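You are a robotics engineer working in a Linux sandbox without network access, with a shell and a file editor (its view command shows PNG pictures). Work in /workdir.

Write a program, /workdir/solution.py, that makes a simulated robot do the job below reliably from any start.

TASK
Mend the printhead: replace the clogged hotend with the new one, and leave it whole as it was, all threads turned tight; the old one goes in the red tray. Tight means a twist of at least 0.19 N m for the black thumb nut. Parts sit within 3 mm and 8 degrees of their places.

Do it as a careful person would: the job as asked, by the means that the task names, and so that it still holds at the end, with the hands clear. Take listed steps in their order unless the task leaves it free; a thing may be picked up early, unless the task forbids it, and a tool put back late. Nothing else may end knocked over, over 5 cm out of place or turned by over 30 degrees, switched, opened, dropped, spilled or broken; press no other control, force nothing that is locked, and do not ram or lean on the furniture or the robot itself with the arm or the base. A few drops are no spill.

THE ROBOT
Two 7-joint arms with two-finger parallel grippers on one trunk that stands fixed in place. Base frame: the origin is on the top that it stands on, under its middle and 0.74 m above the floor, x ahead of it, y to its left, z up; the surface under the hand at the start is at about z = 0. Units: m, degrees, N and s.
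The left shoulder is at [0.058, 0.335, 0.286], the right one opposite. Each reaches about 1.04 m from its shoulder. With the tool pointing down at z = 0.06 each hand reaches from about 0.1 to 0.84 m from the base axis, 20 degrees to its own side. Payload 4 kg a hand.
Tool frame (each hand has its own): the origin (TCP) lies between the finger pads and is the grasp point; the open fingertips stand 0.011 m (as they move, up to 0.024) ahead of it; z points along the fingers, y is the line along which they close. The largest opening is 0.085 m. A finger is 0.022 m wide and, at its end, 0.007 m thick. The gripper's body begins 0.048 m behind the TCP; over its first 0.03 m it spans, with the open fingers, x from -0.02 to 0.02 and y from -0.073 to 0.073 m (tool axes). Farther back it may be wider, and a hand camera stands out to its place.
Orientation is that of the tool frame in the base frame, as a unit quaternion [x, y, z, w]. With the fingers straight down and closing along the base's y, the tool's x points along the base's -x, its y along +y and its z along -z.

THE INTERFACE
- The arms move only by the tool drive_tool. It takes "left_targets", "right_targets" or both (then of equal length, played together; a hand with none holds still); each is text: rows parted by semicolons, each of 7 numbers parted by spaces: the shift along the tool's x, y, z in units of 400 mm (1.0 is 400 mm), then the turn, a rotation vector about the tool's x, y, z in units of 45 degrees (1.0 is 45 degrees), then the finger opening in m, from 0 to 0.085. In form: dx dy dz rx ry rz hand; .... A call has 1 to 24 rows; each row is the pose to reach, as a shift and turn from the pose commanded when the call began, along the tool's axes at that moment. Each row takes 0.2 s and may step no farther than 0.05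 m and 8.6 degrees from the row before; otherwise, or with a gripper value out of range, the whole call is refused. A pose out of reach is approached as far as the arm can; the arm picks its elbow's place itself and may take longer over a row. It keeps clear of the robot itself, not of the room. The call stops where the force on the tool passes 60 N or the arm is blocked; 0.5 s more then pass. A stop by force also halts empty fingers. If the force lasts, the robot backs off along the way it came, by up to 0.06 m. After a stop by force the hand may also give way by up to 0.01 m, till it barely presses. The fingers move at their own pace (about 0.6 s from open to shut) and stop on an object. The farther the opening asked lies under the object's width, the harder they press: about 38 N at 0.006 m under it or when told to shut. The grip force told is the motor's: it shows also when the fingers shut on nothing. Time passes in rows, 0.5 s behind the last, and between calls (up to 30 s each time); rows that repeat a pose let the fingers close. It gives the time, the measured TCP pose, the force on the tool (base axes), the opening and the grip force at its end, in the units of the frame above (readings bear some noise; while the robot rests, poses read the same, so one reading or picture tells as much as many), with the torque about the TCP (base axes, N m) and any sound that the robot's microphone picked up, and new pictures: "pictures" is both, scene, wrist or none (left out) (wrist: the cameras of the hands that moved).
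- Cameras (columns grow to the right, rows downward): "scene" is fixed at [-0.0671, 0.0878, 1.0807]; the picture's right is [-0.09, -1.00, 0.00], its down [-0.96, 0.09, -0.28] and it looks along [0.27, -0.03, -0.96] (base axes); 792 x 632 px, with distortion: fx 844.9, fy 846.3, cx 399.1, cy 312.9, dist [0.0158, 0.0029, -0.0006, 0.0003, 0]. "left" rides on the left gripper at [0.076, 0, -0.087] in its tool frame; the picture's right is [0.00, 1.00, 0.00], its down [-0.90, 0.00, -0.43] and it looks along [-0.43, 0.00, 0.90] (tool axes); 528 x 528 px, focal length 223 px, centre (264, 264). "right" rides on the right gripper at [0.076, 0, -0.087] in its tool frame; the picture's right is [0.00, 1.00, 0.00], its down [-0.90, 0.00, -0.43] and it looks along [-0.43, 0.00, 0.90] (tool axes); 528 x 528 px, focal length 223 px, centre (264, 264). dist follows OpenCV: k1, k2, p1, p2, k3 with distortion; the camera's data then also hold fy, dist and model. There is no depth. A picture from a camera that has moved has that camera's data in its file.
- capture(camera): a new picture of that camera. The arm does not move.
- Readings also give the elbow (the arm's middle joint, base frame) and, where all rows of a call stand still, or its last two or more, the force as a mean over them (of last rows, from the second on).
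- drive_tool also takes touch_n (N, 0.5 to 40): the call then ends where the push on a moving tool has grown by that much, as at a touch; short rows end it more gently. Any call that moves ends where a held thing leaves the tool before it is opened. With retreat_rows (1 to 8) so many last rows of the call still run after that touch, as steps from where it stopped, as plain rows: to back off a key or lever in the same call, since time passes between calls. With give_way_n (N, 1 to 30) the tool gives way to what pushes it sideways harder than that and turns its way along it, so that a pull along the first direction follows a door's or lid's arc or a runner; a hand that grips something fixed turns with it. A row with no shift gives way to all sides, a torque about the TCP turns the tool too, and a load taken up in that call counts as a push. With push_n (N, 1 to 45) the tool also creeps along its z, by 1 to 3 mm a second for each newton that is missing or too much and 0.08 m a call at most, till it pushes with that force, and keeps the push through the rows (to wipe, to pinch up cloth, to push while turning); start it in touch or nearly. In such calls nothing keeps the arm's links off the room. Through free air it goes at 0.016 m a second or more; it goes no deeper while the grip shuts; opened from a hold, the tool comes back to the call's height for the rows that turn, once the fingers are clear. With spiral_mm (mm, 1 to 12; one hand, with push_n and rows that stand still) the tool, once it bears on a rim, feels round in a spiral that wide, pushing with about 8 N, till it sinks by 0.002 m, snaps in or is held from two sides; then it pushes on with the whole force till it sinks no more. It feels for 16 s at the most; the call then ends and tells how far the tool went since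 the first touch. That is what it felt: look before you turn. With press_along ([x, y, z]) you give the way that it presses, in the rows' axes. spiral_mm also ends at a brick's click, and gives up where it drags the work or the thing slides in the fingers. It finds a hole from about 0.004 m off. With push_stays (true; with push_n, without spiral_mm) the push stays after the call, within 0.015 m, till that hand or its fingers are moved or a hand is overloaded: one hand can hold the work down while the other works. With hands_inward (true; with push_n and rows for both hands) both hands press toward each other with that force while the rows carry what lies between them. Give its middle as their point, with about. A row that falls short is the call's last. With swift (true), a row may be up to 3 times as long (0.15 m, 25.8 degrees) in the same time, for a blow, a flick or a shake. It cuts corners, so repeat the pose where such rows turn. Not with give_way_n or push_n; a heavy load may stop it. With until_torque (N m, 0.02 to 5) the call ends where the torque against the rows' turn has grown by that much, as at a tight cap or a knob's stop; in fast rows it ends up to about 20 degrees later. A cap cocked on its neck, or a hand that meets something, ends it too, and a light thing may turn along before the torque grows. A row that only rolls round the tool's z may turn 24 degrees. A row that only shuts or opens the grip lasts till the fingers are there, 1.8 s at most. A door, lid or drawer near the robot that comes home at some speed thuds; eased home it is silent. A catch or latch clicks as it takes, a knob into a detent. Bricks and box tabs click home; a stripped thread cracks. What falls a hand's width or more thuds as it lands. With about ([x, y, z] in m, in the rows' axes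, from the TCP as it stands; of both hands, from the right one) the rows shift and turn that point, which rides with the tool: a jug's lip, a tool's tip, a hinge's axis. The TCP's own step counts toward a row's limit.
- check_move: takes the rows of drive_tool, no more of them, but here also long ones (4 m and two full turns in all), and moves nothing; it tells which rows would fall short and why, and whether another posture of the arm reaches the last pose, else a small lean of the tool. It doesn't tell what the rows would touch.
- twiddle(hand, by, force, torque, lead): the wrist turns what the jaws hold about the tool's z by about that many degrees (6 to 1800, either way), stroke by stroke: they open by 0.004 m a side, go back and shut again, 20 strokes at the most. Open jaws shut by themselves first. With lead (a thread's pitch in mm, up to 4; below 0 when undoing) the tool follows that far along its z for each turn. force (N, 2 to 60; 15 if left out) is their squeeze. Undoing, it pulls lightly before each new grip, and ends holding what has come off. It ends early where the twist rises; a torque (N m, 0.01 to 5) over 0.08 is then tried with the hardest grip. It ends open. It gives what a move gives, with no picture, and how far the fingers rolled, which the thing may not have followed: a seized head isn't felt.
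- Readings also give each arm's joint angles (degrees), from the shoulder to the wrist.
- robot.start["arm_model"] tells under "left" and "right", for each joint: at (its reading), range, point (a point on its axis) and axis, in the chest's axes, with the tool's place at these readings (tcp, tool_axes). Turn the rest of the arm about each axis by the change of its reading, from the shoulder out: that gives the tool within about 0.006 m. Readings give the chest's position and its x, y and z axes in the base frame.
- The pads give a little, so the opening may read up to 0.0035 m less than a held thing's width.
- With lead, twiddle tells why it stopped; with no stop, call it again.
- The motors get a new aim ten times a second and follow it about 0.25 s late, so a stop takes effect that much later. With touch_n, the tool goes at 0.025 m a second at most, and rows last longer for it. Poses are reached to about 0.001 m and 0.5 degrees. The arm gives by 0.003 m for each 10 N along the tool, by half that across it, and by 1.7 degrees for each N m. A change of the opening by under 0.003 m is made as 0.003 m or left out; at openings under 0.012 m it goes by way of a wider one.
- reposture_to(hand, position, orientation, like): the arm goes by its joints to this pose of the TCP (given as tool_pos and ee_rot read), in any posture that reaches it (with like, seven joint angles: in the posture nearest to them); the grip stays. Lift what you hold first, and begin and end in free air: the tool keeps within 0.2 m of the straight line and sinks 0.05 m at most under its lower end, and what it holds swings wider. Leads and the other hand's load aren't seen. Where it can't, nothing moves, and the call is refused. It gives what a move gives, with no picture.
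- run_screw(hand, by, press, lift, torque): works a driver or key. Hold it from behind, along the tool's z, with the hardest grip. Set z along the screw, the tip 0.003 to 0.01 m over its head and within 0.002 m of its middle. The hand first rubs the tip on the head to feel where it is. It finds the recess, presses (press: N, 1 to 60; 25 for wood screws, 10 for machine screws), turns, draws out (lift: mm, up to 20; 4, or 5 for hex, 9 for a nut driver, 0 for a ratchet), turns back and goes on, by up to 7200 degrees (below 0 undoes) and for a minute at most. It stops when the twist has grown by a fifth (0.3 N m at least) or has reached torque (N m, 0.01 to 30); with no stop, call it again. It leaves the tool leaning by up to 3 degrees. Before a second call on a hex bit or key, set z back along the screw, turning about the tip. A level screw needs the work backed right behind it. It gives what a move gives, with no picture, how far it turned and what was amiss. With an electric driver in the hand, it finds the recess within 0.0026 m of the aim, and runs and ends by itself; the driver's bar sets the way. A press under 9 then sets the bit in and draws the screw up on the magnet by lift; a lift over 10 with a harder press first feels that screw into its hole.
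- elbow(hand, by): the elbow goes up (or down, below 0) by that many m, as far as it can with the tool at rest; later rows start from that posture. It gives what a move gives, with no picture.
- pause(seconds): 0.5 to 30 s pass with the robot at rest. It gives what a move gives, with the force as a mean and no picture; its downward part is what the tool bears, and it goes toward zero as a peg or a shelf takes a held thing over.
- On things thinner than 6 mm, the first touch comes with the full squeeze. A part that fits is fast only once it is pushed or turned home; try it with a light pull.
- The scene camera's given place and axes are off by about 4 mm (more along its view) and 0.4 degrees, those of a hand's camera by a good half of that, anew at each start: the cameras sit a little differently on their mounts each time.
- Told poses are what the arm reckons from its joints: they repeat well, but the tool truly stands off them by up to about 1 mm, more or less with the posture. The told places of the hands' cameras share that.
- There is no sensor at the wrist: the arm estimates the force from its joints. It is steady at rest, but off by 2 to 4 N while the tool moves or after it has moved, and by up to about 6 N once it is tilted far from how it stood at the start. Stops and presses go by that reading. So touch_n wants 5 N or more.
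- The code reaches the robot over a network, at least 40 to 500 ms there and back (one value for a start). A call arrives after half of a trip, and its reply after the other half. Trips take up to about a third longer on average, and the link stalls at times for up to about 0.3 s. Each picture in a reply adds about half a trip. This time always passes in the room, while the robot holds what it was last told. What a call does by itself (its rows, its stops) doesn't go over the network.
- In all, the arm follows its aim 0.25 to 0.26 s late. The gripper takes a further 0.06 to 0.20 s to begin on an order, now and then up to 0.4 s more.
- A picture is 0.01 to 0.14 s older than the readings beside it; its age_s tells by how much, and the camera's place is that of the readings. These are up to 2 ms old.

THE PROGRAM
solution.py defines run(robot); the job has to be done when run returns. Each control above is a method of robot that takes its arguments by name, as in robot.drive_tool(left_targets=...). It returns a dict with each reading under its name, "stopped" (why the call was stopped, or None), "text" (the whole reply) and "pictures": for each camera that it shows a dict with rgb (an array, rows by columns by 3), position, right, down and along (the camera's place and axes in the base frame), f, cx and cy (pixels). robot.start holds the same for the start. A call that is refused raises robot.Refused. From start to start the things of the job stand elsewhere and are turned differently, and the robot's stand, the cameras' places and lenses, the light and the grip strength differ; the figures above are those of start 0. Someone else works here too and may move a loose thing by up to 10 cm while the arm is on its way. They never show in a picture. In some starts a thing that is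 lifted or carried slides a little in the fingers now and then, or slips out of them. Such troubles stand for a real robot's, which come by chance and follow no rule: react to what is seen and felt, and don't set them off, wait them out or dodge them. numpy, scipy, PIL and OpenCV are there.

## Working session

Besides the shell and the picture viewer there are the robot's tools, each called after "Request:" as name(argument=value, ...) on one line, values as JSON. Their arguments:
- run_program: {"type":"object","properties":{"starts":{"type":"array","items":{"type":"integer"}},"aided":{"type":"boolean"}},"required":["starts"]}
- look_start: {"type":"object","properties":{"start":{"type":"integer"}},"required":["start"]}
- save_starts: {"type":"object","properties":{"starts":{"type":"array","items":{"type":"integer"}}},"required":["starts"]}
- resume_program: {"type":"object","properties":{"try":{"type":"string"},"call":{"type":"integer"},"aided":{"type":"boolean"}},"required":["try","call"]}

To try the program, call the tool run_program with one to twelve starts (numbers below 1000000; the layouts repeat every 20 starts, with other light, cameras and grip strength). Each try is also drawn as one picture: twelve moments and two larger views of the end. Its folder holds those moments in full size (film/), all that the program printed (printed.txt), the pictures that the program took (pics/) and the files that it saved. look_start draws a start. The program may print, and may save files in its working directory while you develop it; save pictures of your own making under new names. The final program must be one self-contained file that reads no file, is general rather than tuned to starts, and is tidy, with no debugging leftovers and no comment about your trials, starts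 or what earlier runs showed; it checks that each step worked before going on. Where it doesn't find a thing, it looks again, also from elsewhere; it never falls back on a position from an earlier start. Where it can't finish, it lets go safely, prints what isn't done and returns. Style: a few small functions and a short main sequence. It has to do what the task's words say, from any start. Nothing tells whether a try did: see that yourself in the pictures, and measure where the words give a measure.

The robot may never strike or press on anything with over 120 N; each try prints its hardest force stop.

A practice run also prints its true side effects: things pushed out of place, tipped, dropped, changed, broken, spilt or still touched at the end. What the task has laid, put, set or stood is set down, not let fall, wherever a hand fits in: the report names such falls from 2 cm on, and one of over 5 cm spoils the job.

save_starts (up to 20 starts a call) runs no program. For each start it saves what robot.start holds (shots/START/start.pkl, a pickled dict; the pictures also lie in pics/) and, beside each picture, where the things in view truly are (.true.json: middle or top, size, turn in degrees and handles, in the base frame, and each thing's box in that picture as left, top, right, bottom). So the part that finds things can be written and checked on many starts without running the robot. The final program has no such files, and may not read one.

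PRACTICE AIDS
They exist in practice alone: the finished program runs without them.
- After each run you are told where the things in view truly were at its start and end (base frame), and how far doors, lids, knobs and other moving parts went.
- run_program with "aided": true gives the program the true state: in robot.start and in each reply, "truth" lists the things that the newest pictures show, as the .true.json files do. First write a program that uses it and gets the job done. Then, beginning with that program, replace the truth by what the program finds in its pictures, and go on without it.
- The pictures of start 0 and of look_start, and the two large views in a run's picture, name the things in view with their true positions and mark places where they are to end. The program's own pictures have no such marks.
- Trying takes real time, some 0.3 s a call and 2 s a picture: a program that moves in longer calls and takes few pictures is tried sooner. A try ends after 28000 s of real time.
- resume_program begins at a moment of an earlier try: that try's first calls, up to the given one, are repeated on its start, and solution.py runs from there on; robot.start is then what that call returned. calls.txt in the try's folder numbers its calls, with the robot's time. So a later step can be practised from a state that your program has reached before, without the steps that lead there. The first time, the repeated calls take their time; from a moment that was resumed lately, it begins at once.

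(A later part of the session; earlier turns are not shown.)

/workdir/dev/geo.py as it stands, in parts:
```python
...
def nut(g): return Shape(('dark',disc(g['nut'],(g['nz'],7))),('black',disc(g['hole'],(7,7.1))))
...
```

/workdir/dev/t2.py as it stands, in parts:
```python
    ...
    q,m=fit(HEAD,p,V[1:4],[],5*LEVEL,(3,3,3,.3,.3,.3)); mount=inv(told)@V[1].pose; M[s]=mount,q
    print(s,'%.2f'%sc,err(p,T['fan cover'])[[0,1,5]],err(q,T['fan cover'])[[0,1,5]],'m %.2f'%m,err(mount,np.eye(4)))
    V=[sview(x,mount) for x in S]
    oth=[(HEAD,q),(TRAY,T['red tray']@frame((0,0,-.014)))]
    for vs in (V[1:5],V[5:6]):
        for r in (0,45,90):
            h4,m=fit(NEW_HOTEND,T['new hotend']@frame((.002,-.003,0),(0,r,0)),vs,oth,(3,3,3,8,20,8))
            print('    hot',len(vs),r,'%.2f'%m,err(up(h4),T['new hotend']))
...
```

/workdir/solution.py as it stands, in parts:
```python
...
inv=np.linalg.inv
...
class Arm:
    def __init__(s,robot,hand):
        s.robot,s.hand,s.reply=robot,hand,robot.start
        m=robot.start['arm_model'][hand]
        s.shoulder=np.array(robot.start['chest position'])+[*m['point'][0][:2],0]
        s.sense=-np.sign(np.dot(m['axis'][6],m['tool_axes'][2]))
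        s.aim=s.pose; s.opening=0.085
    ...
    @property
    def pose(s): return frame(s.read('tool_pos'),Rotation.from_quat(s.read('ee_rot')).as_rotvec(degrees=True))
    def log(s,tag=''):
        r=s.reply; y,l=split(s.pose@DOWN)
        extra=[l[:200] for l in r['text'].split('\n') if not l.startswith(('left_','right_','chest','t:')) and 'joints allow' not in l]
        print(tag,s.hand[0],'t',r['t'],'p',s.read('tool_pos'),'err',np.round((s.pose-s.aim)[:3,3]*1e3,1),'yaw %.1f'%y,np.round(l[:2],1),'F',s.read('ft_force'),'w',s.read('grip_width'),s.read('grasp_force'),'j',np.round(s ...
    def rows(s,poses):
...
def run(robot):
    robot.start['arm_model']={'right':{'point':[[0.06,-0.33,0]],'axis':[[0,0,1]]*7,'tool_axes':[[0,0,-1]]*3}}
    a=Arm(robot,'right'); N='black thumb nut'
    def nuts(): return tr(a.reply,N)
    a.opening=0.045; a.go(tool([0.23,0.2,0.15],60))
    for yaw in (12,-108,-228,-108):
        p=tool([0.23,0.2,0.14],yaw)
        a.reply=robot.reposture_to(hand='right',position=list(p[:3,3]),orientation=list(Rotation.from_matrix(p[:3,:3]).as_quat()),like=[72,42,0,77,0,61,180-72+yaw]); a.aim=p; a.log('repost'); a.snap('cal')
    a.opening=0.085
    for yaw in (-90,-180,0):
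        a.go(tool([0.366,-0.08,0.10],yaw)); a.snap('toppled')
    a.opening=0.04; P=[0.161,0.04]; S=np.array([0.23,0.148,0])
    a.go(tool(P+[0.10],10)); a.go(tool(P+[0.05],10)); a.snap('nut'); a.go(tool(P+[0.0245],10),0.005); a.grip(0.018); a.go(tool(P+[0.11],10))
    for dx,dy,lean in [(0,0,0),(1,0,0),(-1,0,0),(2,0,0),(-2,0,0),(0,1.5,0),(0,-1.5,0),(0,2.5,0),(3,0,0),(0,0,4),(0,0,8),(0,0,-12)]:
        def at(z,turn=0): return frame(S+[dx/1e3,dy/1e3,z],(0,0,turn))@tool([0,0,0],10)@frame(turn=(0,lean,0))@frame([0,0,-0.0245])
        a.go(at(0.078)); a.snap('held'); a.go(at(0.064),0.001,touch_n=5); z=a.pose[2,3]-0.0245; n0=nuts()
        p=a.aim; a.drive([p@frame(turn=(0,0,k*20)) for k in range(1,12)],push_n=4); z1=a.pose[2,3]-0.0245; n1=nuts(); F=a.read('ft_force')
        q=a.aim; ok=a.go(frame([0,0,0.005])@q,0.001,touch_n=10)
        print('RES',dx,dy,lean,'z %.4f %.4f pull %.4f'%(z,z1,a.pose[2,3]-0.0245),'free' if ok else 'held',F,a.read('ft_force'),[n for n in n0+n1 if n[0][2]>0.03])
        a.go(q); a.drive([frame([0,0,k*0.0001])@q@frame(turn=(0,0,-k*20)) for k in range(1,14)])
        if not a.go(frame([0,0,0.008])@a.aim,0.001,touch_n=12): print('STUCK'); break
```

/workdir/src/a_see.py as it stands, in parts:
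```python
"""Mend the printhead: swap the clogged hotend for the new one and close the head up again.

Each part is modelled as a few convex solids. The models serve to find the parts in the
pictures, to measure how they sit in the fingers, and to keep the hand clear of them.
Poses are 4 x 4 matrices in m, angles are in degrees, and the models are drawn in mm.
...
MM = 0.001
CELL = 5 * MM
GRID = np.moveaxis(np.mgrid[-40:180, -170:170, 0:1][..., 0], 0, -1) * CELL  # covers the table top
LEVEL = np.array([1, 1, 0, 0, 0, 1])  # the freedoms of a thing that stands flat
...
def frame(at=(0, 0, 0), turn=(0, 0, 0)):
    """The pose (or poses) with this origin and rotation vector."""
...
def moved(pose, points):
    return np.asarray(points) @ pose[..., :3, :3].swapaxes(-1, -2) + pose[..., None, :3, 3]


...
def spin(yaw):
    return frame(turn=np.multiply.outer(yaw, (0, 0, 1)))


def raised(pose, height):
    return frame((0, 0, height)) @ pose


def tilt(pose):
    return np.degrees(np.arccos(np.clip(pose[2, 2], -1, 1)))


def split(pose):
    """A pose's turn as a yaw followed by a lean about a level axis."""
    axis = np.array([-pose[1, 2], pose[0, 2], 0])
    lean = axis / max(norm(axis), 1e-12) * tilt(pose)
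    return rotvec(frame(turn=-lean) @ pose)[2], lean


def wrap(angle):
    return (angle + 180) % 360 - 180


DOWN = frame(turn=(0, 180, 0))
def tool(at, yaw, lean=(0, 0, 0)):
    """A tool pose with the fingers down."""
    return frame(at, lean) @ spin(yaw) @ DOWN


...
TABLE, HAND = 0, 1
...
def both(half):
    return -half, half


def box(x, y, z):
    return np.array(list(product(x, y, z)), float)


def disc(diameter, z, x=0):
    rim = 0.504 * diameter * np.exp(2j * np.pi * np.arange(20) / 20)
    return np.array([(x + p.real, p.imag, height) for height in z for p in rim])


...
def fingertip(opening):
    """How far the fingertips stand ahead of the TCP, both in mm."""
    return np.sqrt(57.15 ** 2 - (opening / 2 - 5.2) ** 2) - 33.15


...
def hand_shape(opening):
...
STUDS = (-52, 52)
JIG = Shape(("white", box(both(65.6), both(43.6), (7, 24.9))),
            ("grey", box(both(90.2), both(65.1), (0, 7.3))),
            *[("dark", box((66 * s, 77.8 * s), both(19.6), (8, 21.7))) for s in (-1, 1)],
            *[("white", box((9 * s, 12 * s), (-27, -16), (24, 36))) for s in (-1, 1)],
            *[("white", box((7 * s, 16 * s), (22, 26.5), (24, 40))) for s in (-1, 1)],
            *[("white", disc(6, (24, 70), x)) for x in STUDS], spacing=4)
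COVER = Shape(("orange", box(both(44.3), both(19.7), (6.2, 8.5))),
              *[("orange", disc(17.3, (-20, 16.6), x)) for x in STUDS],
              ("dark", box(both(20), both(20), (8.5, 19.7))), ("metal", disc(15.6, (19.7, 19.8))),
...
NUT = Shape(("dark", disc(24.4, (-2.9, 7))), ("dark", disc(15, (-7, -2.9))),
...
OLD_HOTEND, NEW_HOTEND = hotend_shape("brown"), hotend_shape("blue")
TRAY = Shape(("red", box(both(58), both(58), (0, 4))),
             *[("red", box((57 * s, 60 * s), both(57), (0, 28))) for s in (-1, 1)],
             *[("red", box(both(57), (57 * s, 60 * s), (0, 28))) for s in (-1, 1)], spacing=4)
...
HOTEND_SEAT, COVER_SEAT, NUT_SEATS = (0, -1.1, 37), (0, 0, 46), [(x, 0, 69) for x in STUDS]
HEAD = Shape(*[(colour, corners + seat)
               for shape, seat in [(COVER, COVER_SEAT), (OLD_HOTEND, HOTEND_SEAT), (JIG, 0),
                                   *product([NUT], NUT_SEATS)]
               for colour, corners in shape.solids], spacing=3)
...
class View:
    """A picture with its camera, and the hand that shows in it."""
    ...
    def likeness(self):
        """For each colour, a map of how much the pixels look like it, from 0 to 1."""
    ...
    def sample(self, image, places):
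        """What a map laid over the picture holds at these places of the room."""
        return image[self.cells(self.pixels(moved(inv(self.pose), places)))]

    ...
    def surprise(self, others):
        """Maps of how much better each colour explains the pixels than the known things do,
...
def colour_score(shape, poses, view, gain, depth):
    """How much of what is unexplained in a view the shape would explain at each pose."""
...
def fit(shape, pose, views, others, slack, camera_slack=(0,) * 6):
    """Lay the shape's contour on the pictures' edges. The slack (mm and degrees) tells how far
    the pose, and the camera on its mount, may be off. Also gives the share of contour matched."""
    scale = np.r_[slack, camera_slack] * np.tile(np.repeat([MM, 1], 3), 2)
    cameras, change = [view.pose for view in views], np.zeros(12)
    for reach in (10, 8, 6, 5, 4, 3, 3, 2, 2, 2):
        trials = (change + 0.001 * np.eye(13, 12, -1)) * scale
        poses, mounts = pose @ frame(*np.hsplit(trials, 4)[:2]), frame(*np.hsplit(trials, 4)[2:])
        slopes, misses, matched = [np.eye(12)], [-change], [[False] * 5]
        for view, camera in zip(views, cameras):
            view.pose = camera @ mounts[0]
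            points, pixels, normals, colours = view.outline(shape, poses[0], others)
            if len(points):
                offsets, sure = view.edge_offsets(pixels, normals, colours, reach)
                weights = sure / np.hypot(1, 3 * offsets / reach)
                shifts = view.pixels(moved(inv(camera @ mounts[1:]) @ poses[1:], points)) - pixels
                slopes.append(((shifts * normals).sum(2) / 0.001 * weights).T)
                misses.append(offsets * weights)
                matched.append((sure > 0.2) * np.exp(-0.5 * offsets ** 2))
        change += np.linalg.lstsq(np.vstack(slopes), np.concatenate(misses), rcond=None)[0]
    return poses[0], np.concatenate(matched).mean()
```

```bash
cd /workdir && python3 - <<'E'
s=open('src/a_see.py').read()
s=s.replace("""              *[("black", disc(7.5, (-20.1, 16.7), x)) for x in STUDS], tumbles=(1, 0, 0))""","""              *[("black", disc(7.5, (z - 0.1, z + 0.1), x)) for x in STUDS for z in (-20, 16.6)],
              tumbles=(1, 0, 0))""")
s=s.replace("""            ("black", disc(6, (-7.1, 7.1))), tumbles=(1, 0, 0), spacing=2)""","""            *[("black", disc(6, (z - 0.1, z + 0.1))) for z in (-7, 7)], tumbles=(1, 0, 0), spacing=1.3)""")
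s=s.replace("box(both(44.3), both(19.7), (6.2, 8.5))","box(both(44.3), both(19.7), (5.5, 8.8))").replace("box(both(20), both(20), (8.5, 19.7))","box(both(20), both(20), (8.8, 19.7))")
s=s.replace("""        trials = (change + 0.001 * np.eye(13, 12, -1)) * scale
        poses, mounts = pose @ frame(*np.hsplit(trials, 4)[:2]), frame(*np.hsplit(trials, 4)[2:])
""","""        shift, turn, *on_mount = np.hsplit((change + 0.001 * np.eye(13, 12, -1)) * scale, 4)
        poses = frame(pose[:3, 3] + shift, turn) @ frame(-pose[:3, 3]) @ pose
        mounts = frame(*on_mount)
""")
s=s.replace('''def wrap(angle):''','''def levelled(pose):
    return frame(pose[:3, 3]) @ spin(split(pose)[0])


def wrap(angle):''')
open('src/a_see.py','w').write(s)
E
cat > src/b_do.py <<'E'


# ---------------------------------------------------------------- parts

class Retry(Exception):
    """A step went wrong in a way that a fresh attempt may mend."""


def require(condition, complaint):
    if not condition:
        raise Retry(complaint)


@dataclass(eq=False)
class Grip:
    """A way to hold a part: the fingers come along the frame's z and close along its y."""
    frame: np.ndarray
    width: int
    for_fitting: bool


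def grips(at, turns, width, for_fitting=False):
    return [Grip(frame(np.multiply(at, MM), turn) @ spin(flip) @ DOWN, width, for_fitting)
            for turn in turns for flip in (0, 180)]


NUT_GRIPS = grips((0, 0, 2), [(0, 0, yaw) for yaw in range(0, 180, 15)], 25, True)
HOTEND_GRIPS = (grips((0, 0, 0), [(0, roll, 0) for roll in range(0, 180, 15)], 22, True)
                + grips((0, 0, 0), [(0, 0, 90)], 64))
COVER_GRIPS = (grips((0, 0, 13), [(0, 0, 0)], 40, True) + grips((0, 0, 16), [(0, 0, 90)], 40)
               + [grip for x in STUDS
                  for grip in grips((x, 0, -8), [(0, 0, yaw) for yaw in (0, 45, 90, 135)], 18)])


@dataclass(eq=False)
class Part:
    name: str
    shape: Shape
    twin: tuple = (0, 0, 180)  # a turn that leaves its looks unchanged
    grips: list = None
    seat: tuple = None
    pose: np.ndarray = None  # where it was last
    known: bool = False  # whether it is still taken to be there

    def take_pose(self, pose):
        """Of the pose and its twin, adopt the more upright one, else the less turned one."""
        self.pose = max((pose, pose @ frame(turn=self.twin)),
                        key=lambda each: (round(each[2, 2], 3), each[:3, 0] @ self.pose[:3, 0]))
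        self.known = True


# ---------------------------------------------------------------- arms

class Arm:
    """One arm with the pose that it was last told to take, and what it holds."""

    def __init__(self, robot, hand):
        self.robot, self.hand, self.reply = robot, hand, robot.start
        x, y, _ = robot.start["arm_model"][hand]["point"][0]
        self.shoulder = np.add(robot.start["chest position"], (x, y, 0))
        self.side = np.sign(y)
        self.aim, self.opening, self.mount = self.pose(), 85, None
        self.held, self.hold = None, None

    def read(self, name):
        return self.reply[f"{self.hand}_{name}"]

    def pose(self):
        turn = Rotation.from_quat(self.read("ee_rot")).as_rotvec(degrees=True)
        return frame(self.read("tool_pos"), turn)

    def polar(self, pose):
        """A tool pose as bearing and distance from the shoulder, height, wrist roll and lean."""
        yaw, lean = split(pose @ DOWN)
        x, y, _ = pose[:3, 3] - self.shoulder
        bearing = np.degrees(np.arctan2(y, x))
        return np.array([bearing, np.hypot(x, y), pose[2, 3], wrap(yaw - bearing - 180), *lean])

    def placed(self, bearing, distance, height, roll, *lean):
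        way = np.array([np.cos(np.radians(bearing)), np.sin(np.radians(bearing))])
        at = (*self.shoulder[:2] + distance * way, height)
        return tool(at, bearing + 180 + roll, lean or (0, 0, 0))

    def reaches(self, pose):
        wrist = pose[:3, 3] - 0.31 * pose[:3, 2]
        return 0.265 < norm(wrist - self.shoulder) < 0.715

    def effort(self, start, goal):
        """A cost for rolling the wrist, above all to the end of its range."""
        first, last = self.polar(start)[3], self.polar(goal)[3]
        return 0.03 * abs(last - first) + 0.03 * abs(last) + 0.5 * max(abs(last) - 150, 0)

    def path(self, start, goal, step):
        """Poses that swing round the shoulder and keep the wrist's roll within its range."""
        a, b = self.polar(start), self.polar(goal)
        if abs(wrap(b[3] - a[3])) < 20:
            b[3] = a[3] + wrap(b[3] - a[3])
        else:
            roll = -self.side * self.read("joint angles")[6]
            a[3] = roll + wrap(a[3] - roll)
        length = norm([np.radians(b[0] - a[0]) * max(a[1], b[1]), *(b - a)[1:3]])
        turn = abs((b - a)[[0, 3]].sum()) + norm((b - a)[4:])
        count = int(max(length / step, turn / 8)) + 1
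        return [self.placed(*each) for each in np.linspace(a, b, count + 1)[1:]]

    def drive(self, poses, **options):
        """Pass through the poses. Tells whether the tool got to the last one unhindered."""
        for first in range(0, len(poses), 24):
            steps = inv(self.aim) @ poses[first:first + 24]
            turns = Rotation.from_matrix(steps[:, :3, :3]).as_rotvec(degrees=True)
            for before, turn in zip(turns, turns[1:]):
                if norm(turn - before) > 180:
                    turn *= 1 - 360 / norm(turn)
            rows = np.c_[steps[:, :3, 3] / 0.4, turns / 45, [self.opening * MM] * len(steps)]
            targets = "; ".join(" ".join(f"{value:.6f}" for value in row) for row in rows)
            self.reply = self.robot.drive_tool(**{f"{self.hand}_targets": targets}, **options)
            self.aim = self.aim @ steps[-1]
            stopped = self.reply["stopped"] or norm((self.pose() - self.aim)[:3, 3]) > 4 * MM
            if stopped or "push_n" in options:
                self.aim = self.pose()
            if self.held:
                self.held.pose = self.pose() @ self.hold
                require(self.grips_something(), f"the {self.held.name} left the fingers")
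            if stopped:
                return False
        return True

    def go(self, goal, step=0.02, **options):
        return self.drive(self.path(self.aim, goal, step), **options)

    def feel_to(self, goal):
        return self.go(goal, 2 * MM, touch_n=7)

    def set_opening(self, opening):
        self.opening = opening
        self.drive([self.aim])

    def grips_something(self):
        return self.read("grip_width") > (self.opening + 2) * MM

    def reposture(self, goal):
        """Take the pose with the elbow straight up."""
        bearing, _, _, roll = -self.side * self.polar(goal)[:4]
        self.reply = self.robot.reposture_to(
            hand=self.hand, position=goal[:3, 3].tolist(), like=[bearing, 30, 0, 90, 0, 60, roll],
            orientation=Rotation.from_matrix(goal[:3, :3]).as_quat().tolist())
        self.aim = goal

    def twiddle(self, by, force, torque):
        """Turn a nut on its thread. Tells why that ended early, if it did."""
        self.reply = self.robot.twiddle(hand=self.hand, by=by, force=force, torque=torque,
                                        lead=PITCH * by / abs(by))
        self.aim = self.pose()
        return self.reply["text"].partition("stopped:")[2]


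PITCH = 1.0


# ---------------------------------------------------------------- the bench

def around(place, radius):
    return norm(GRID[..., :2] - place[:2], axis=-1) < radius


def nearest(region, place):
    """The places of a region of the table, the nearest first."""
    return GRID[region][np.argsort(norm(GRID[region][:, :2] - place[:2], axis=1))]


class Bench:
    """What is known of the table and the parts on it, and moving and looking about there."""

    def __init__(self, robot):
        self.robot, self.rng, self.daring = robot, np.random.default_rng(0), 0
        self.arm, self.idle = Arm(robot, "right"), Arm(robot, "left")
        self.posts = np.array([(0, 0, 0), self.arm.shoulder, self.idle.shoulder])[:, :2]
        self.jig, self.tray = Part("printhead", HEAD), Part("red tray", TRAY)
        self.cover = Part("fan cover", COVER, grips=COVER_GRIPS, seat=COVER_SEAT)
        self.nuts = [Part("thumb nut", NUT, grips=NUT_GRIPS, seat=seat) for seat in NUT_SEATS]
        self.old = Part("clogged hotend", OLD_HOTEND, (0, 180, 0), HOTEND_GRIPS, HOTEND_SEAT)
        self.new = Part("new hotend", NEW_HOTEND, (0, 180, 0), HOTEND_GRIPS, HOTEND_SEAT)
        self.parts = [self.jig, self.tray, self.cover, *self.nuts, self.old, self.new]
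        self.room = np.full(GRID.shape[:2], -1.0)  # how far inside bare table each place lies

    def others(self, *parts):
        return [(part.shape, part.pose) for part in self.parts if part.known and part not in parts]

    def seat(self, part):
        return self.jig.pose @ frame(np.multiply(part.seat, MM))

    def off_seat(self, part):
        return norm((part.pose - self.seat(part))[:3, 3])

    def view(self, arm, picture):
        """Make a view of a hand's picture, and note where it shows bare table."""
        hand = hand_shape(round(arm.read("grip_width") / MM)), arm.pose()
        view = View(picture, np.eye(4) if arm.mount is None else arm.mount, hand)
        bare = cv2.blur(view.likeness[TABLE], (3, 3)) > 0.3
        bare = view.sample(ndimage.binary_erosion(bare, iterations=3), GRID) | (self.room > 0)
        inside, outside = map(ndimage.distance_transform_edt, (bare, ~bare))
        self.room = (inside - outside) * CELL
        return view

    def look(self):
        hand = self.arm.hand
        return self.view(self.arm, self.robot.capture(camera=hand)["pictures"][hand])

    def gaps(self, points, *ignored):
        """How far points are from everything but the table top. Whatever is neither bare table
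        nor a known part is taken for a steep heap, at most as high as the leaflet."""
        room = ndimage.map_coordinates(self.room, (points - GRID[0, 0]).T[:2] / CELL, order=1)
        gaps = [np.maximum((2 * room + points[:, 2]) / np.sqrt(5), points[:, 2] - 0.28),
                norm(points[:, None, :2] - self.posts, axis=2).min(1) - 0.05]
        gaps += [shape.distance(moved(inv(pose), points)) for shape, pose in self.others(*ignored)]
        return np.min(gaps, axis=0)

    def claim_ground(self, part):
        """Keep the table under a known part, which no picture shows, from counting as a heap."""
        under = cv2.convexHull(np.int32((moved(part.pose, part.shape.points) - GRID[0, 0])
                                        [:, 1::-1] / CELL + 0.5))
        for thickness in (cv2.FILLED, 4):
            cv2.drawContours(self.room, [under], 0, CELL, thickness)

    def load(self):
        """Points on the hand and on what it holds, in the tool's frame."""
        arm = self.arm
        held = [moved(arm.hold, arm.held.shape.points)] if arm.held else []
        return np.vstack([hand_shape(arm.opening).points, *held])

    def clear_height(self, pose):
        """The least height, from the pose's own up, at which the hand and its load are clear."""
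        points = moved(pose, self.load()) - (0, 0, pose[2, 3])
        for height in np.arange(pose[2, 3], 0.35, 8 * MM):
            lifted = points + (0, 0, height)
            if min(self.gaps(lifted).min(), lifted[:, 2].min()) > 12 * MM:
                return height
        return max(pose[2, 3], 0.35)

    def travel(self, goal):
        """Go to the pose over whatever is in the way, and no higher than that takes."""
        arm = self.arm
        route = [arm.aim, *arm.path(arm.aim, goal, 0.015 if arm.held else 0.025)]
        heights = ndimage.maximum_filter1d([self.clear_height(pose) for pose in route], 3)
        stops = [arm.aim, *(raised(pose, z - pose[2, 3]) for pose, z in zip(route, heights)), goal]
        poses = [pose for leg in zip(stops, stops[1:]) for pose in arm.path(*leg, 0.026)]
        require(arm.drive(poses), "the arm was held up on its way")

    def easy_ground(self, reach=0.66):
        """Where the working hand can turn all round."""
        region = around(self.arm.shoulder, reach) & ~around(self.arm.shoulder, 0.28)
        return region & ~np.any([around(post, 0.18) for post in self.posts], axis=0)

    def withdraw(self):
        """Fold the working arm up beside its own base."""
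        bearing, _, _, roll = self.arm.polar(self.arm.aim)[:4]
        self.travel(self.arm.placed(bearing, 0.18, 0.4, np.clip(roll, -130, 130)))

    def choose_arm(self, *parts):
        """Put the arm to work that best reaches the jig and these parts; the other makes way."""
        places = np.array([part.pose[:2, 3] for part in (self.jig, self.jig, *parts)])

        def strain(arm):
            return (((norm(places - arm.shoulder[:2], axis=1) - 0.49) / 0.2) ** 4).sum()

        if strain(self.idle) + (self.arm.mount is not None) * 2 < strain(self.arm):
            self.withdraw()
            self.arm, self.idle = self.idle, self.arm
        bearing, *folded = self.idle.polar(self.idle.aim)
        for swing in range(0, max(round(100 - self.idle.side * bearing), 1), 5):
            aside = self.idle.placed(bearing + self.idle.side * swing, *folded)
            if norm(places - aside[:2, 3], axis=1).min() > 0.3:
                break
        if swing:
            self.idle.go(aside, 0.04)
        if self.arm.mount is None and self.jig.known:
            require(self.inspect(self.jig, self.jig.pose[:3, 3]), "the printhead is not in view")

    def raise_elbow(self, place):
        """If the elbow has sunk, lift it again, high over the place where there is free air."""
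        if abs(self.arm.read("joint angles")[2]) > 25:
            above = frame(nearest(self.easy_ground(0.55), place)[0] + (0, 0, 0.37)) @ DOWN
            roll = np.clip(self.arm.polar(self.arm.aim)[3], -115, 115)
            self.travel(self.arm.placed(*self.arm.polar(above)[:3], roll))
            self.arm.reposture(self.arm.aim)

    def look_round(self, place, height):
        """Three views of a place, between which nothing but the wrist turns."""
        arm = self.arm
        self.raise_elbow(place)
        spot = nearest(self.easy_ground(0.7 - 0.4 * height), place)[0]
        bearing, distance = arm.polar(frame(spot) @ DOWN)[:2]
        rolls = np.copysign(115, arm.polar(arm.aim)[3]) * np.array([1, 0, -1])
        opening, arm.opening = arm.opening, 85
        height = max(self.clear_height(arm.placed(bearing, distance, height, roll))
                     for roll in range(-120, 121, 20)) + 0.02
        arm.opening = opening
        self.travel(arm.placed(bearing, distance, height, rolls[0]))
        arm.set_opening(85)
        views = []
        for roll in rolls:
            arm.reposture(arm.placed(bearing, distance, height, roll))
            views.append(self.look())
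        return views

    def footing(self, part, pose):
        """How far the part would float over what is under it; below 0, sink into it."""
        points = moved(pose, part.shape.points)
        return min([points[:, 2].min()] + [shape.distance(moved(inv(at), points)).min()
                                           for shape, at in self.others(part)])

    def inspect(self, part, place):
        """Look closely whether the part is at the place, and how it lies. The first such look
        of a hand also shows how its camera sits on its mount."""
        views = self.look_round(place, max(place[2] + 0.05, part.shape.radius))
        shape, others = part.shape, self.others(part)
        pose, _ = hunt(shape, views, others, around(place, 0.02 + shape.radius))
        if any(shape.tumbles):
            fits = [fit(shape, pose @ frame(turn=np.multiply(shape.tumbles, angle)), views, others,
                        (4, 4, 4, 15, 15, 15)) for angle in range(0, 360, 45)]
            pose, match = max(fits, key=lambda one: one[1] - 20 * abs(self.footing(part, one[0])))
        else:
            told, unsure = views[0].pose, self.arm.mount is None
            pose, match = fit(shape, pose, views, others, 5 * LEVEL, unsure * np.repeat([3, 0.3], 3))
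            if unsure and match > GOOD_MATCH:
                self.arm.mount = inv(told) @ views[0].pose
        if match > GOOD_MATCH:
            part.take_pose(pose)
            if tilt(part.pose) < 6:
                part.pose = levelled(part.pose)
            self.claim_ground(part)
        return match > GOOD_MATCH and views

    def search(self, part):
        """Look for a part from above where it was last, then from other places."""
        place, region = part.pose[:3, 3], around(part.pose[:3, 3], 0.6)
        for _ in range(3):
            views = self.look_round(place, 0.26)
            for _ in range(3):
                guess, score = hunt(part.shape, views, self.others(part), region)
                if score < 0.1:
                    break
                self.choose_arm(Part(part.name, part.shape, pose=guess))
                if close_views := self.inspect(part, guess[:3, 3]):
                    return close_views
                region &= ~around(guess[:3, 3], 0.02 + part.shape.radius)
            place = self.rng.choice(GRID[(self.room > 0.06) & around(self.jig.pose[:3, 3], 0.4)])
        raise Retry(f"the {part.name} is nowhere to be seen")

    def refit(self, part, slack=None):
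        """Measure a known part anew in one picture from where the hand is."""
        if slack is None:
            slack = (6, 6, 1, 0, 0, 6) if tilt(part.pose) < 1 else (3, 3, 1, 3, 3, 3)
        pose, match = fit(part.shape, part.pose, [self.look()], self.others(part), slack)
        part.known = match > GOOD_MATCH
        require(part.known, f"the {part.name} is not where it should be")
        part.pose = pose


GOOD_MATCH = 0.5


# ---------------------------------------------------------------- handling

def plan_grip(bench, part, fitting):
    """The best clear way to grasp a part, as the grip and the tool's pose in the part's frame."""
    arm, options = bench.arm, []
    for grip, pitch in product(part.grips, range(-180, 180, 6)):
        local = grip.frame @ frame(turn=(0, pitch, 0))
        pose = part.pose @ local
        if (lean := tilt(pose @ DOWN)) < 50 and arm.reaches(pose):
            askew = tilt(local @ DOWN)
            cost = askew + 0.5 * lean + 60 * abs(pose[2, 1]) + arm.effort(arm.aim, pose)
            if askew > 1 or not grip.for_fitting:
                cost += 60
            elif fitting and part.shape is not NUT:
                cost += arm.effort(pose, bench.seat(part) @ local)
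            cost += bench.rng.uniform(0, bench.daring)
            options += [(cost + 3 * rank, grip, local @ frame(
                (aside * MM, 0, (depth - fingertip(grip.width)) * MM)))
                for rank, (aside, depth) in enumerate(BITES)]
    for _, grip, local in sorted(options, key=lambda option: option[0]):
        shut, wide = [moved(local, hand_shape(grip.width + k).points) for k in (4, PLAY)]
        points = moved(part.pose, np.vstack([shut, wide, wide - 0.02 * local[:3, 2]]))
        if points[:, 2].min() > 0.5 * MM and part.shape.distance(shut).min() > 0.5 * MM \
                and bench.gaps(points, part).min() > MM:
            return grip, local
    part.known = False
    raise Retry(f"the fingers cannot get at the {part.name}")


BITES = ((0, 7), (0, 5), (4, 7), (-4, 7), (6, 4), (-6, 4))
PLAY = 10


def grasp(bench, part, *bound_for):
    """Close the fingers on a part. Tells whether it is then held squarely enough to be fitted."""
    if not part.known:
        bench.search(part)
    bench.choose_arm(part, *bound_for)
    arm, fitting = bench.arm, bench.jig in bound_for
    for distance in (0.045, 0.025):
        grip, local = plan_grip(bench, part, fitting)
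        bench.travel(part.pose @ local @ frame((0, 0, -distance)))
        arm.set_opening(grip.width + PLAY)
        bench.refit(part)
    arm.feel_to(part.pose @ local)
    require(norm((arm.pose() - part.pose @ local)[:3, 3]) < 3.5 * MM, "the fingers met something")
    if arm.reply["stopped"]:
        arm.go(raised(arm.aim, MM))
    arm.held, arm.hold, part.known = part, inv(arm.pose()) @ part.pose, False
    arm.hold[1, 3] = inv(local)[1, 3]
    arm.set_opening(grip.width - 9)
    return grip.for_fitting and tilt(local @ DOWN) < 1 and abs(arm.hold[0, 3]) < 2 * MM


def release(bench):
    """Let go of what is held and back away from it."""
    arm = bench.arm
    part, arm.held = arm.held, None
    arm.set_opening(min(round(arm.read("grip_width") / MM) + PLAY, 85))
    arm.go(arm.aim @ frame((0, 0, -0.035)), 0.01)
    if tilt(part.pose) < 10:
        part.take_pose(levelled(part.pose))


def plan_set_down(bench, spots):
    """A tool pose that stands the held part on one of the spots, as upright as can be."""
    arm, load = bench.arm, np.vstack([bench.load(), hand_shape(bench.arm.opening + 20).points])
    yaw, lean = split(inv(arm.hold) @ DOWN)
    for most, spot in product((50, 44, 38, 25, 0), spots):
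        options = []
        for turn, ease in product(range(0, 360, 15), (0, 12, -12, 24, -24)):
            pose = spin(turn) @ tool((0, 0, 0), yaw, lean * min(1, most / max(norm(lean), 1e-6)))
            across = np.cross((0, 0, 1), spot - arm.shoulder)
            pose = frame(turn=ease * across / norm(across)) @ pose
            pose[:3, 3] = spot - (*(pose @ arm.hold)[:2, 3], moved(pose, load)[:, 2].min())
            if arm.reaches(pose) and (ease == 0 or spot[2] > 0):
                cost = arm.effort(arm.aim, pose) + 3 * abs(ease) + bench.rng.uniform(0, bench.daring)
                options.append((cost, pose))
        for _, pose in sorted(options, key=lambda option: option[0]):
            if bench.gaps(moved(raised(pose, 14 * MM), load)).min() > 12 * MM:
                return pose
    raise Retry("there is no room to set the part down")


def set_down(bench, spots):
    arm, part = bench.arm, bench.arm.held
    pose = plan_set_down(bench, spots)
    bench.travel(raised(pose, 14 * MM))
    for _ in range(3):
        arm.feel_to(raised(pose, -6 * MM))
        if arm.pose()[2, 3] < pose[2, 3] + 5 * MM:
            break
    part.pose = raised(part.pose, spots[0][2] - moved(part.pose, part.shape.points)[:, 2].min())
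    release(bench)


def park(bench):
    """Set the held part down on bare table close by."""
    part = bench.arm.held
    need = part.shape.radius + 0.03
    spots = nearest(bench.easy_ground() & (bench.room > need), part.pose[:3, 3])
    set_down(bench, spots[bench.gaps(spots + (0, 0, 5 * MM)) > 0.85 * need][:600:60])


def line_up(bench, height):
    """Bring the held part over its seat, measuring the jig and the part in the same picture.
    Gives the tool pose that seats it."""
    arm, part = bench.arm, bench.arm.held
    leans = 0 if part.shape is NUT else 4

    def seating():
        return bench.seat(part) @ inv(arm.hold)

    bench.travel(raised(seating(), height + 5 * MM))
    for _ in range(2):
        view = bench.look()
        pose, match = fit(part.shape, part.pose, [view], bench.others(), (0.7, 0.7, 3, leans, leans, 2))
        require(match > GOOD_MATCH, f"the {part.name} has shifted in the fingers")
        arm.hold = inv(arm.pose()) @ pose
        bench.jig.pose, _ = fit(JIG, bench.jig.pose, [view],
                                [*bench.others(bench.jig), (part.shape, pose)], 2 * LEVEL)
        arm.go(raised(seating(), height), 2 * MM)
    return seating()


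def fetch(bench, part):
    """Pick a part up ready for fitting; one that lies badly is first stood upright."""
    for _ in range(4):
        if grasp(bench, part, bench.jig):
            return
        park(bench)
        part.known = False
    raise Retry(f"the {part.name} will not stand upright")


# ---------------------------------------------------------------- the steps

def find_printhead(bench):
    jig, pictures = bench.jig, bench.robot.start["pictures"]
    if jig.pose is None:
        views = [bench.view(arm, pictures[arm.hand]) for arm in (bench.arm, bench.idle)]
        jig.pose, _ = hunt(HEAD, [View(pictures["scene"]), *views], [], GRID[..., 0] > 0)
    for _ in range(2):
        bench.withdraw()
        bench.arm, bench.idle = bench.idle, bench.arm
    bench.choose_arm()
    views = bench.search(jig)
    jig.shape = JIG
    others = [(JIG, jig.pose), (COVER, bench.seat(bench.cover))]
    either = jig.pose @ spin([0, 180])
    hotends = either @ frame(np.multiply(HOTEND_SEAT, MM))
    scores = sum(colour_score(OLD_HOTEND, hotends, view, *view.surprise(others)) for view in views)
    jig.pose = bench.tray.pose = bench.new.pose = either[scores.argmax()]
    for part in (bench.cover, bench.old, *bench.nuts):
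        part.pose, part.known = bench.seat(part), True


def take_off(bench, part):
    """Take a nut or the cover off the printhead and leave it on the table."""
    if not part.known:
        bench.search(part)
    if JIG.distance(moved(inv(bench.jig.pose) @ part.pose, part.shape.points)).min() > 5 * MM:
        return
    grasp(bench, part)
    if part.shape is NUT and bench.off_seat(part) < 9 * MM:
        unscrew(bench.arm)
    park(bench)
    bench.refit(part)


def unscrew(arm):
    for _ in range(6):
        if "come off" in arm.twiddle(-1800, force=30, torque=0.6):
            return
    raise Retry("the nut does not come off")


def scrap(bench, part):
    """Lay a part in the red tray."""
    tray = bench.tray
    if not tray.known:
        bench.search(tray)
    grasp(bench, part, tray)
    spots = [(0, 0, 4 * MM)]
    bench.travel(raised(plan_set_down(bench, moved(tray.pose, spots)), 0.04))
    bench.refit(tray)
    set_down(bench, moved(tray.pose, spots))
    bench.refit(part)


def put_on(bench, part, height):
    """Lower a part into its seat from that height, feeling for the way in where it catches."""
    fetch(bench, part)
    arm, goal = bench.arm, line_up(bench, height)
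    for _ in range(3):
        arm.feel_to(raised(arm.aim, goal[2, 3] - arm.aim[2, 3] - 4 * MM))
        if arm.pose()[2, 3] < goal[2, 3] + 2.5 * MM:
            break
        arm.drive([arm.aim] * 3, push_n=8, spiral_mm=3)
    else:
        raise Retry(f"the {part.name} does not go home")
    release(bench)
    bench.refit(part, (2, 2, 2, 3, 3, 3))
    require(bench.off_seat(part) < 2 * MM and tilt(part.pose) < 6, f"the {part.name} sits badly")
    part.pose = bench.seat(part)


def screw_on(bench, nut):
    fetch(bench, nut)
    arm = bench.arm
    roll = arm.polar(bench.seat(nut) @ inv(arm.hold))[3]
    arm.hold = arm.hold @ spin(roll - 110)
    goal = line_up(bench, 13 * MM)
    arm.feel_to(raised(goal, 2 * MM))
    arm.drive(arm.aim @ spin(np.arange(20, 221, 20)), push_n=4)
    start = arm.aim
    arm.go(raised(start, 5 * MM), MM, touch_n=10)
    require(arm.pose()[2, 3] < start[2, 3] + 2.5 * MM, "the nut did not catch its thread")
    arm.go(start)
    for _ in range(4):
        if why := arm.twiddle(1800, force=15, torque=0.3):
            break
    require("rose" in why, "the nut did not come tight")
    arm.twiddle(60, force=15, torque=0.4)
    nut.pose = bench.seat(nut)
    release(bench)
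    bench.refit(nut, (0.5, 0.5, 3, 0, 0, 0))
    require(bench.off_seat(nut) < 2 * MM, "the nut is not down on the cover")


def attempt(bench, step, *arguments):
    """Carry a step out, starting it afresh when it goes wrong. Tells whether it worked."""
    for count in range(6):
        bench.daring = 10 * count
        try:
            if bench.arm.held:
                if bench.arm.grips_something():
                    park(bench)
                bench.arm.held = None
            step(bench, *arguments)
            return True
        except (Retry, bench.robot.Refused) as trouble:
            print(f"Trouble: {trouble}.")
    return False


def run(robot):
    bench = Bench(robot)
    steps = [("find the printhead", find_printhead),
             ("find the red tray", Bench.search, bench.tray),
             ("find the new hotend", Bench.search, bench.new),
             *[("take a thumb nut off", take_off, nut) for nut in bench.nuts],
             ("take the fan cover off", take_off, bench.cover),
             ("lay the clogged hotend in the red tray", scrap, bench.old),
             ("put the new hotend in", put_on, bench.new, 15 * MM),
             ("put the fan cover back", put_on, bench.cover, 50 * MM),
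             *[("screw a thumb nut on tight", screw_on, nut) for nut in bench.nuts]]
    while steps and attempt(bench, *steps[0][1:]):
        steps.pop(0)
    attempt(bench, Bench.withdraw)
    print("Not done: " + "; ".join(step[0] for step in steps) if steps else "The printhead is mended.")
E
cat > src/z_dev.py <<'E'


# ======== development harness ========
import pickle, builtins, time as _time, traceback, os
np.set_printoptions(suppress=True, precision=1, linewidth=200)
_T = {}
def LOG(*a):
    with open('log.txt', 'a') as f: builtins.print('%6.1f' % _T.get('t', 0), *a, file=f)
def print(*a):
    LOG('PRINT', *a); builtins.print('%.0f' % _T.get('t', 0), *a)
def P(p): return '(%.1f %.1f %.1f y%.0f t%.1f)' % (*p[:3, 3] * 1e3, np.degrees(np.arctan2(p[1, 0], p[0, 0])), min(tilt(p), 999))
_SN = {id(v): k for k, v in list(globals().items()) if isinstance(v, Shape)}
_TN = dict(COVER='fan cover', NUT='black thumb nut', OLD_HOTEND='clogged hotend', NEW_HOTEND='new hotend', TRAY='red tray')
def TR(shape, pose):
    c = [t for t in _T.get('truth') or [] if t['name'] == _TN.get(_SN[id(shape)]) and 'centre' in t]
    if not c: return ''
    t = min(c, key=lambda t: norm(t['centre'] - pose[:3, 3]))
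    return 'TRUE %s y%d t%d' % (np.array(t['centre']) * 1e3, t['yaw'], t['tilt'])
class _Robot:
    def __init__(s, r): s.r, s.start, s.Refused, s.n = r, r.start, r.Refused, 0
    def __getattr__(s, name):
        def call(**kw):
            s.n += 1
            try: r = getattr(s.r, name)(**kw)
            except s.Refused as e: LOG('REFUSED', name, e); raise
            _T['t'] = r.get('t', _T.get('t', 0))
            if r.get('truth'): _T['truth'] = r['truth']
            if name == 'capture':
                for p in r['pictures'].values(): p['n'] = s.n
            elif name != 'check_move':
                h = kw.get('hand') or ('left' if 'left_targets' in kw else 'right')
                ex = [l[:170] for l in r['text'].split('\n') if not l.startswith(('left_', 'right_', 'chest', 't:')) and 'joints allow' not in l]
                ex = [l.replace('the force on the tool changed by as much as was asked', 'TOUCH').split('; the commanded')[0] for l in ex]
                LOG('   #%d' % s.n, name[:4], h[0], len(kw.get(h + '_targets', '').split(';')), *['%s=%s' % i for i in kw.items() if i[0] in ('touch_n', 'push_n', 'spiral_mm', 'by')],
                    np.array(r[h + '_tool_pos']) * 1e3, 'F', np.round(r[h + '_ft_force']).astype(int), 'w%.1f' % (r[h + '_grip_width'] * 1e3), 'g%.0f' % r[h + '_grasp_force'], 'j', np.round(r[h + '_joint angles']).astype(int), *ex)
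            return r
        return call
_vi = View.__init__
def _view_init(s, picture, mount=np.eye(4), hand=None):
    _vi(s, picture, mount, hand); s.n = picture.get('n', 0)
    if s.n:
        w = round(2 * abs(hand[0].solids[0][1][:, 1]).min())
        with open('views.pkl', 'ab') as f: pickle.dump(dict(n=s.n, pic={k: v for k, v in picture.items() if k != 'rgb'}, mount=mount, w=w, tool=hand[1], truth=_T.get('truth')), f)
View.__init__ = _view_init
def _rec(kind, **d):
    with open('cases.pkl', 'ab') as f: pickle.dump(dict(kind=kind, t=_T.get('t', 0), **d), f)
_fit, _hunt = fit, hunt
def fit(shape, pose, views, others, slack, camera_slack=(0,) * 6):
    r = _fit(shape, pose, views, others, slack, camera_slack)
    LOG('  fit', _SN[id(shape)], [v.n for v in views], P(pose), '->', P(r[0]), 'm%.2f' % r[1], TR(shape, r[0]))
    _rec('fit', shape=_SN[id(shape)], pose=pose, views=[v.n for v in views], others=[(_SN[id(a)], b) for a, b in others], slack=slack, out=r)
    return r
def hunt(shape, views, others, region):
    r = _hunt(shape, views, others, region)
    LOG('  hunt', _SN[id(shape)], [v.n for v in views], P(r[0]), 's%.2f' % r[1], TR(shape, r[0]))
    _rec('hunt', shape=_SN[id(shape)], views=[v.n for v in views], others=[(_SN[id(a)], b) for a, b in others], region=np.packbits(region), out=r)
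    return r
def _trace(name):
    f = globals()[name]
    def g(*a, **k):
        LOG(name, *[x.name for x in a if isinstance(x, Part)]); t = _time.process_time(); r = f(*a, **k)
        if name == 'plan_grip': LOG('  grip w%d askew %.0f lean %.0f bite %s cpu %.1f' % (r[0].width, tilt(r[1] @ DOWN), tilt(a[1].pose @ r[1] @ DOWN), (inv(r[1]) @ r[0].frame)[:3, 3] * 1e3, _time.process_time() - t))
        if name == 'plan_set_down': LOG('  down', P(r @ a[0].arm.hold), 'lean %.0f cpu %.1f' % (tilt(r @ DOWN), _time.process_time() - t))
        if name == 'attempt': cv2.imwrite('room.png', np.uint8(np.clip(128 + a[0].room * 600 + 40 * np.sign(a[0].room), 0, 255))[::-1, ::-1])
        return r
    globals()[name] = g
for _n in ('attempt', 'plan_grip', 'plan_set_down', 'grasp', 'release', 'park', 'line_up', 'take_off', 'scrap', 'put_on', 'screw_on'): _trace(_n)
_run = run
def run(robot):
    try: MAIN(_Robot(robot))
    except Exception: LOG(traceback.format_exc()); builtins.print(traceback.format_exc()[-600:])
MAIN = _run
E
cat > build.sh <<'E'
#!/bin/sh
# build.sh final | dev [extra.py]
cd /workdir
if [ "$1" = final ]; then cat src/a_see.py src/b_do.py > solution.py; else cat src/a_see.py src/b_do.py src/z_dev.py $2 > solution.py; fi
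python3 -c "import ast;ast.parse(open('solution.py').read())" && wc -l solution.py
E
chmod +x build.sh; cat > src/x_short.py <<'E'
def MAIN(robot):
    bench = Bench(robot)
    attempt(bench, find_printhead) and attempt(bench, Bench.search, bench.tray) and attempt(bench, Bench.search, bench.new)
    def move(bench, part):
        fetch(bench, part); park(bench); bench.refit(part)
    attempt(bench, move, bench.new)
E
./build.sh dev src/x_short.py
```

```text
1098 solution.py
```

Request:
run_program(starts=[1,9,6], aided=true)

```text
start 1: the program ran to its end; ended at 367 s after 132 calls; force stops 0; side effects: none; picture: runs/009_start1/film.png
truly, at the start (base frame, m): new hotend middle [0.339, -0.045, 0.011], turned 34.0 degrees; fan cover middle [0.233, -0.05, 0.046], turned -45.0 degrees; black thumb nut middle [0.197, -0.013, 0.069], turned -45.0 degrees; black thumb nut middle [0.27, -0.086, 0.069], turned -45.0 degrees; clogged hotend middle [0.233, -0.05, 0.037], turned -45.0 degrees; head scrap top [0.404, -0.139, 0.004], turned -137.0 degrees; leaflet middle [0.478, 0.088, 0.133], turned -34.0 degrees; red tray middle [0.404, -0.139, 0.014], turned -137.0 degrees
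truly, at the end (base frame, m): new hotend middle [0.339, -0.045, 0.011], turned 34.0 degrees; fan cover middle [0.233, -0.05, 0.046], turned -45.0 degrees; black thumb nut middle [0.197, -0.013, 0.069], turned -45.0 degrees; black thumb nut middle [0.27, -0.086, 0.069], turned -45.0 degrees; clogged hotend middle [0.233, -0.05, 0.037], turned -45.0 degrees; head scrap top [0.404, -0.139, 0.004], turned -137.0 degrees; red tray middle [0.404, -0.139, 0.014], turned -137.0 degrees; leaflet middle [0.478, 0.088, 0.133], turned -34.0 degrees
142 Trouble: the fingers cannot get at the new hotend.
187 Trouble: the fingers cannot get at the new hotend.
232 Trouble: the fingers cannot get at the new hotend.
277 Trouble: the fingers cannot get at the new hotend.
322 Trouble: the fingers cannot get at the new hotend.
367 Trouble: the fingers cannot get at the new hotend.

start 9: the program ran to its end; ended at 436 s after 188 calls; force stops 0; side effects: none; picture: runs/009_start9/film.png
truly, at the start (base frame, m): new hotend middle [0.36, 0.035, 0.011], turned -8.0 degrees; fan cover middle [0.304, 0.12, 0.046], turned -135.0 degrees; black thumb nut middle [0.341, 0.157, 0.069], turned -135.0 degrees; black thumb nut middle [0.267, 0.083, 0.069], turned -135.0 degrees; clogged hotend middle [0.303, 0.121, 0.037], turned -135.0 degrees; head scrap top [0.209, -0.05, 0.004], turned 43.0 degrees; leaflet middle [0.59, 0.038, 0.133], turned -141.0 degrees; red tray middle [0.209, -0.05, 0.014], turned 43.0 degrees
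truly, at the end (base frame, m): new hotend middle [0.36, 0.035, 0.011], turned -8.0 degrees; fan cover middle [0.304, 0.12, 0.046], turned -135.0 degrees; black thumb nut middle [0.341, 0.157, 0.069], turned -135.0 degrees; black thumb nut middle [0.267, 0.083, 0.069], turned -135.0 degrees; clogged hotend middle [0.303, 0.121, 0.037], turned -135.0 degrees; head scrap top [0.209, -0.05, 0.004], turned 43.0 degrees; red tray middle [0.209, -0.05, 0.014], turned 43.0 degrees; leaflet middle [0.59, 0.038, 0.133], turned -141.0 degrees
148 Trouble: the new hotend left the fingers.
201 Trouble: the new hotend left the fingers.
254 Trouble: the new hotend left the fingers.
311 Trouble: the new hotend left the fingers.
372 Trouble: the new hotend left the fingers.
436 Trouble: the new hotend left the fingers.

start 6: the program ran to its end; ended at 171 s after 66 calls; force stops 0; side effects: none; picture: runs/009_start6/film.png
truly, at the start (base frame, m): new hotend middle [0.228, 0.422, 0.011], turned 108.0 degrees; fan cover middle [0.28, 0.25, 0.046], turned -90.0 degrees; black thumb nut middle [0.28, 0.302, 0.069], turned -90.0 degrees; black thumb nut middle [0.28, 0.198, 0.069], turned -90.0 degrees; clogged hotend middle [0.279, 0.25, 0.037], turned -90.0 degrees; head scrap top [0.29, -0.1, 0.004], turned -90.0 degrees; leaflet middle [0.52, 0.186, 0.133], turned -92.0 degrees; red tray middle [0.29, -0.1, 0.014], turned -90.0 degrees; magnifying glass middle [0.63, 0.77, 0.009], turned -75.0 degrees
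truly, at the end (base frame, m): new hotend middle [0.228, 0.422, 0.011], turned 108.0 degrees; fan cover middle [0.28, 0.25, 0.046], turned -90.0 degrees; black thumb nut middle [0.28, 0.302, 0.069], turned -90.0 degrees; black thumb nut middle [0.28, 0.198, 0.069], turned -90.0 degrees; clogged hotend middle [0.279, 0.25, 0.037], turned -90.0 degrees; head scrap top [0.29, -0.1, 0.004], turned -90.0 degrees; leaflet middle [0.52, 0.186, 0.133], turned -92.0 degrees
161 Trouble: the arm was held up on its way.
163 Trouble: the arm was held up on its way.
165 Trouble: the arm was held up on its way.
167 Trouble: the arm was held up on its way.
169 Trouble: the arm was held up on its way.
171 Trouble: the arm was held up on its way.
```

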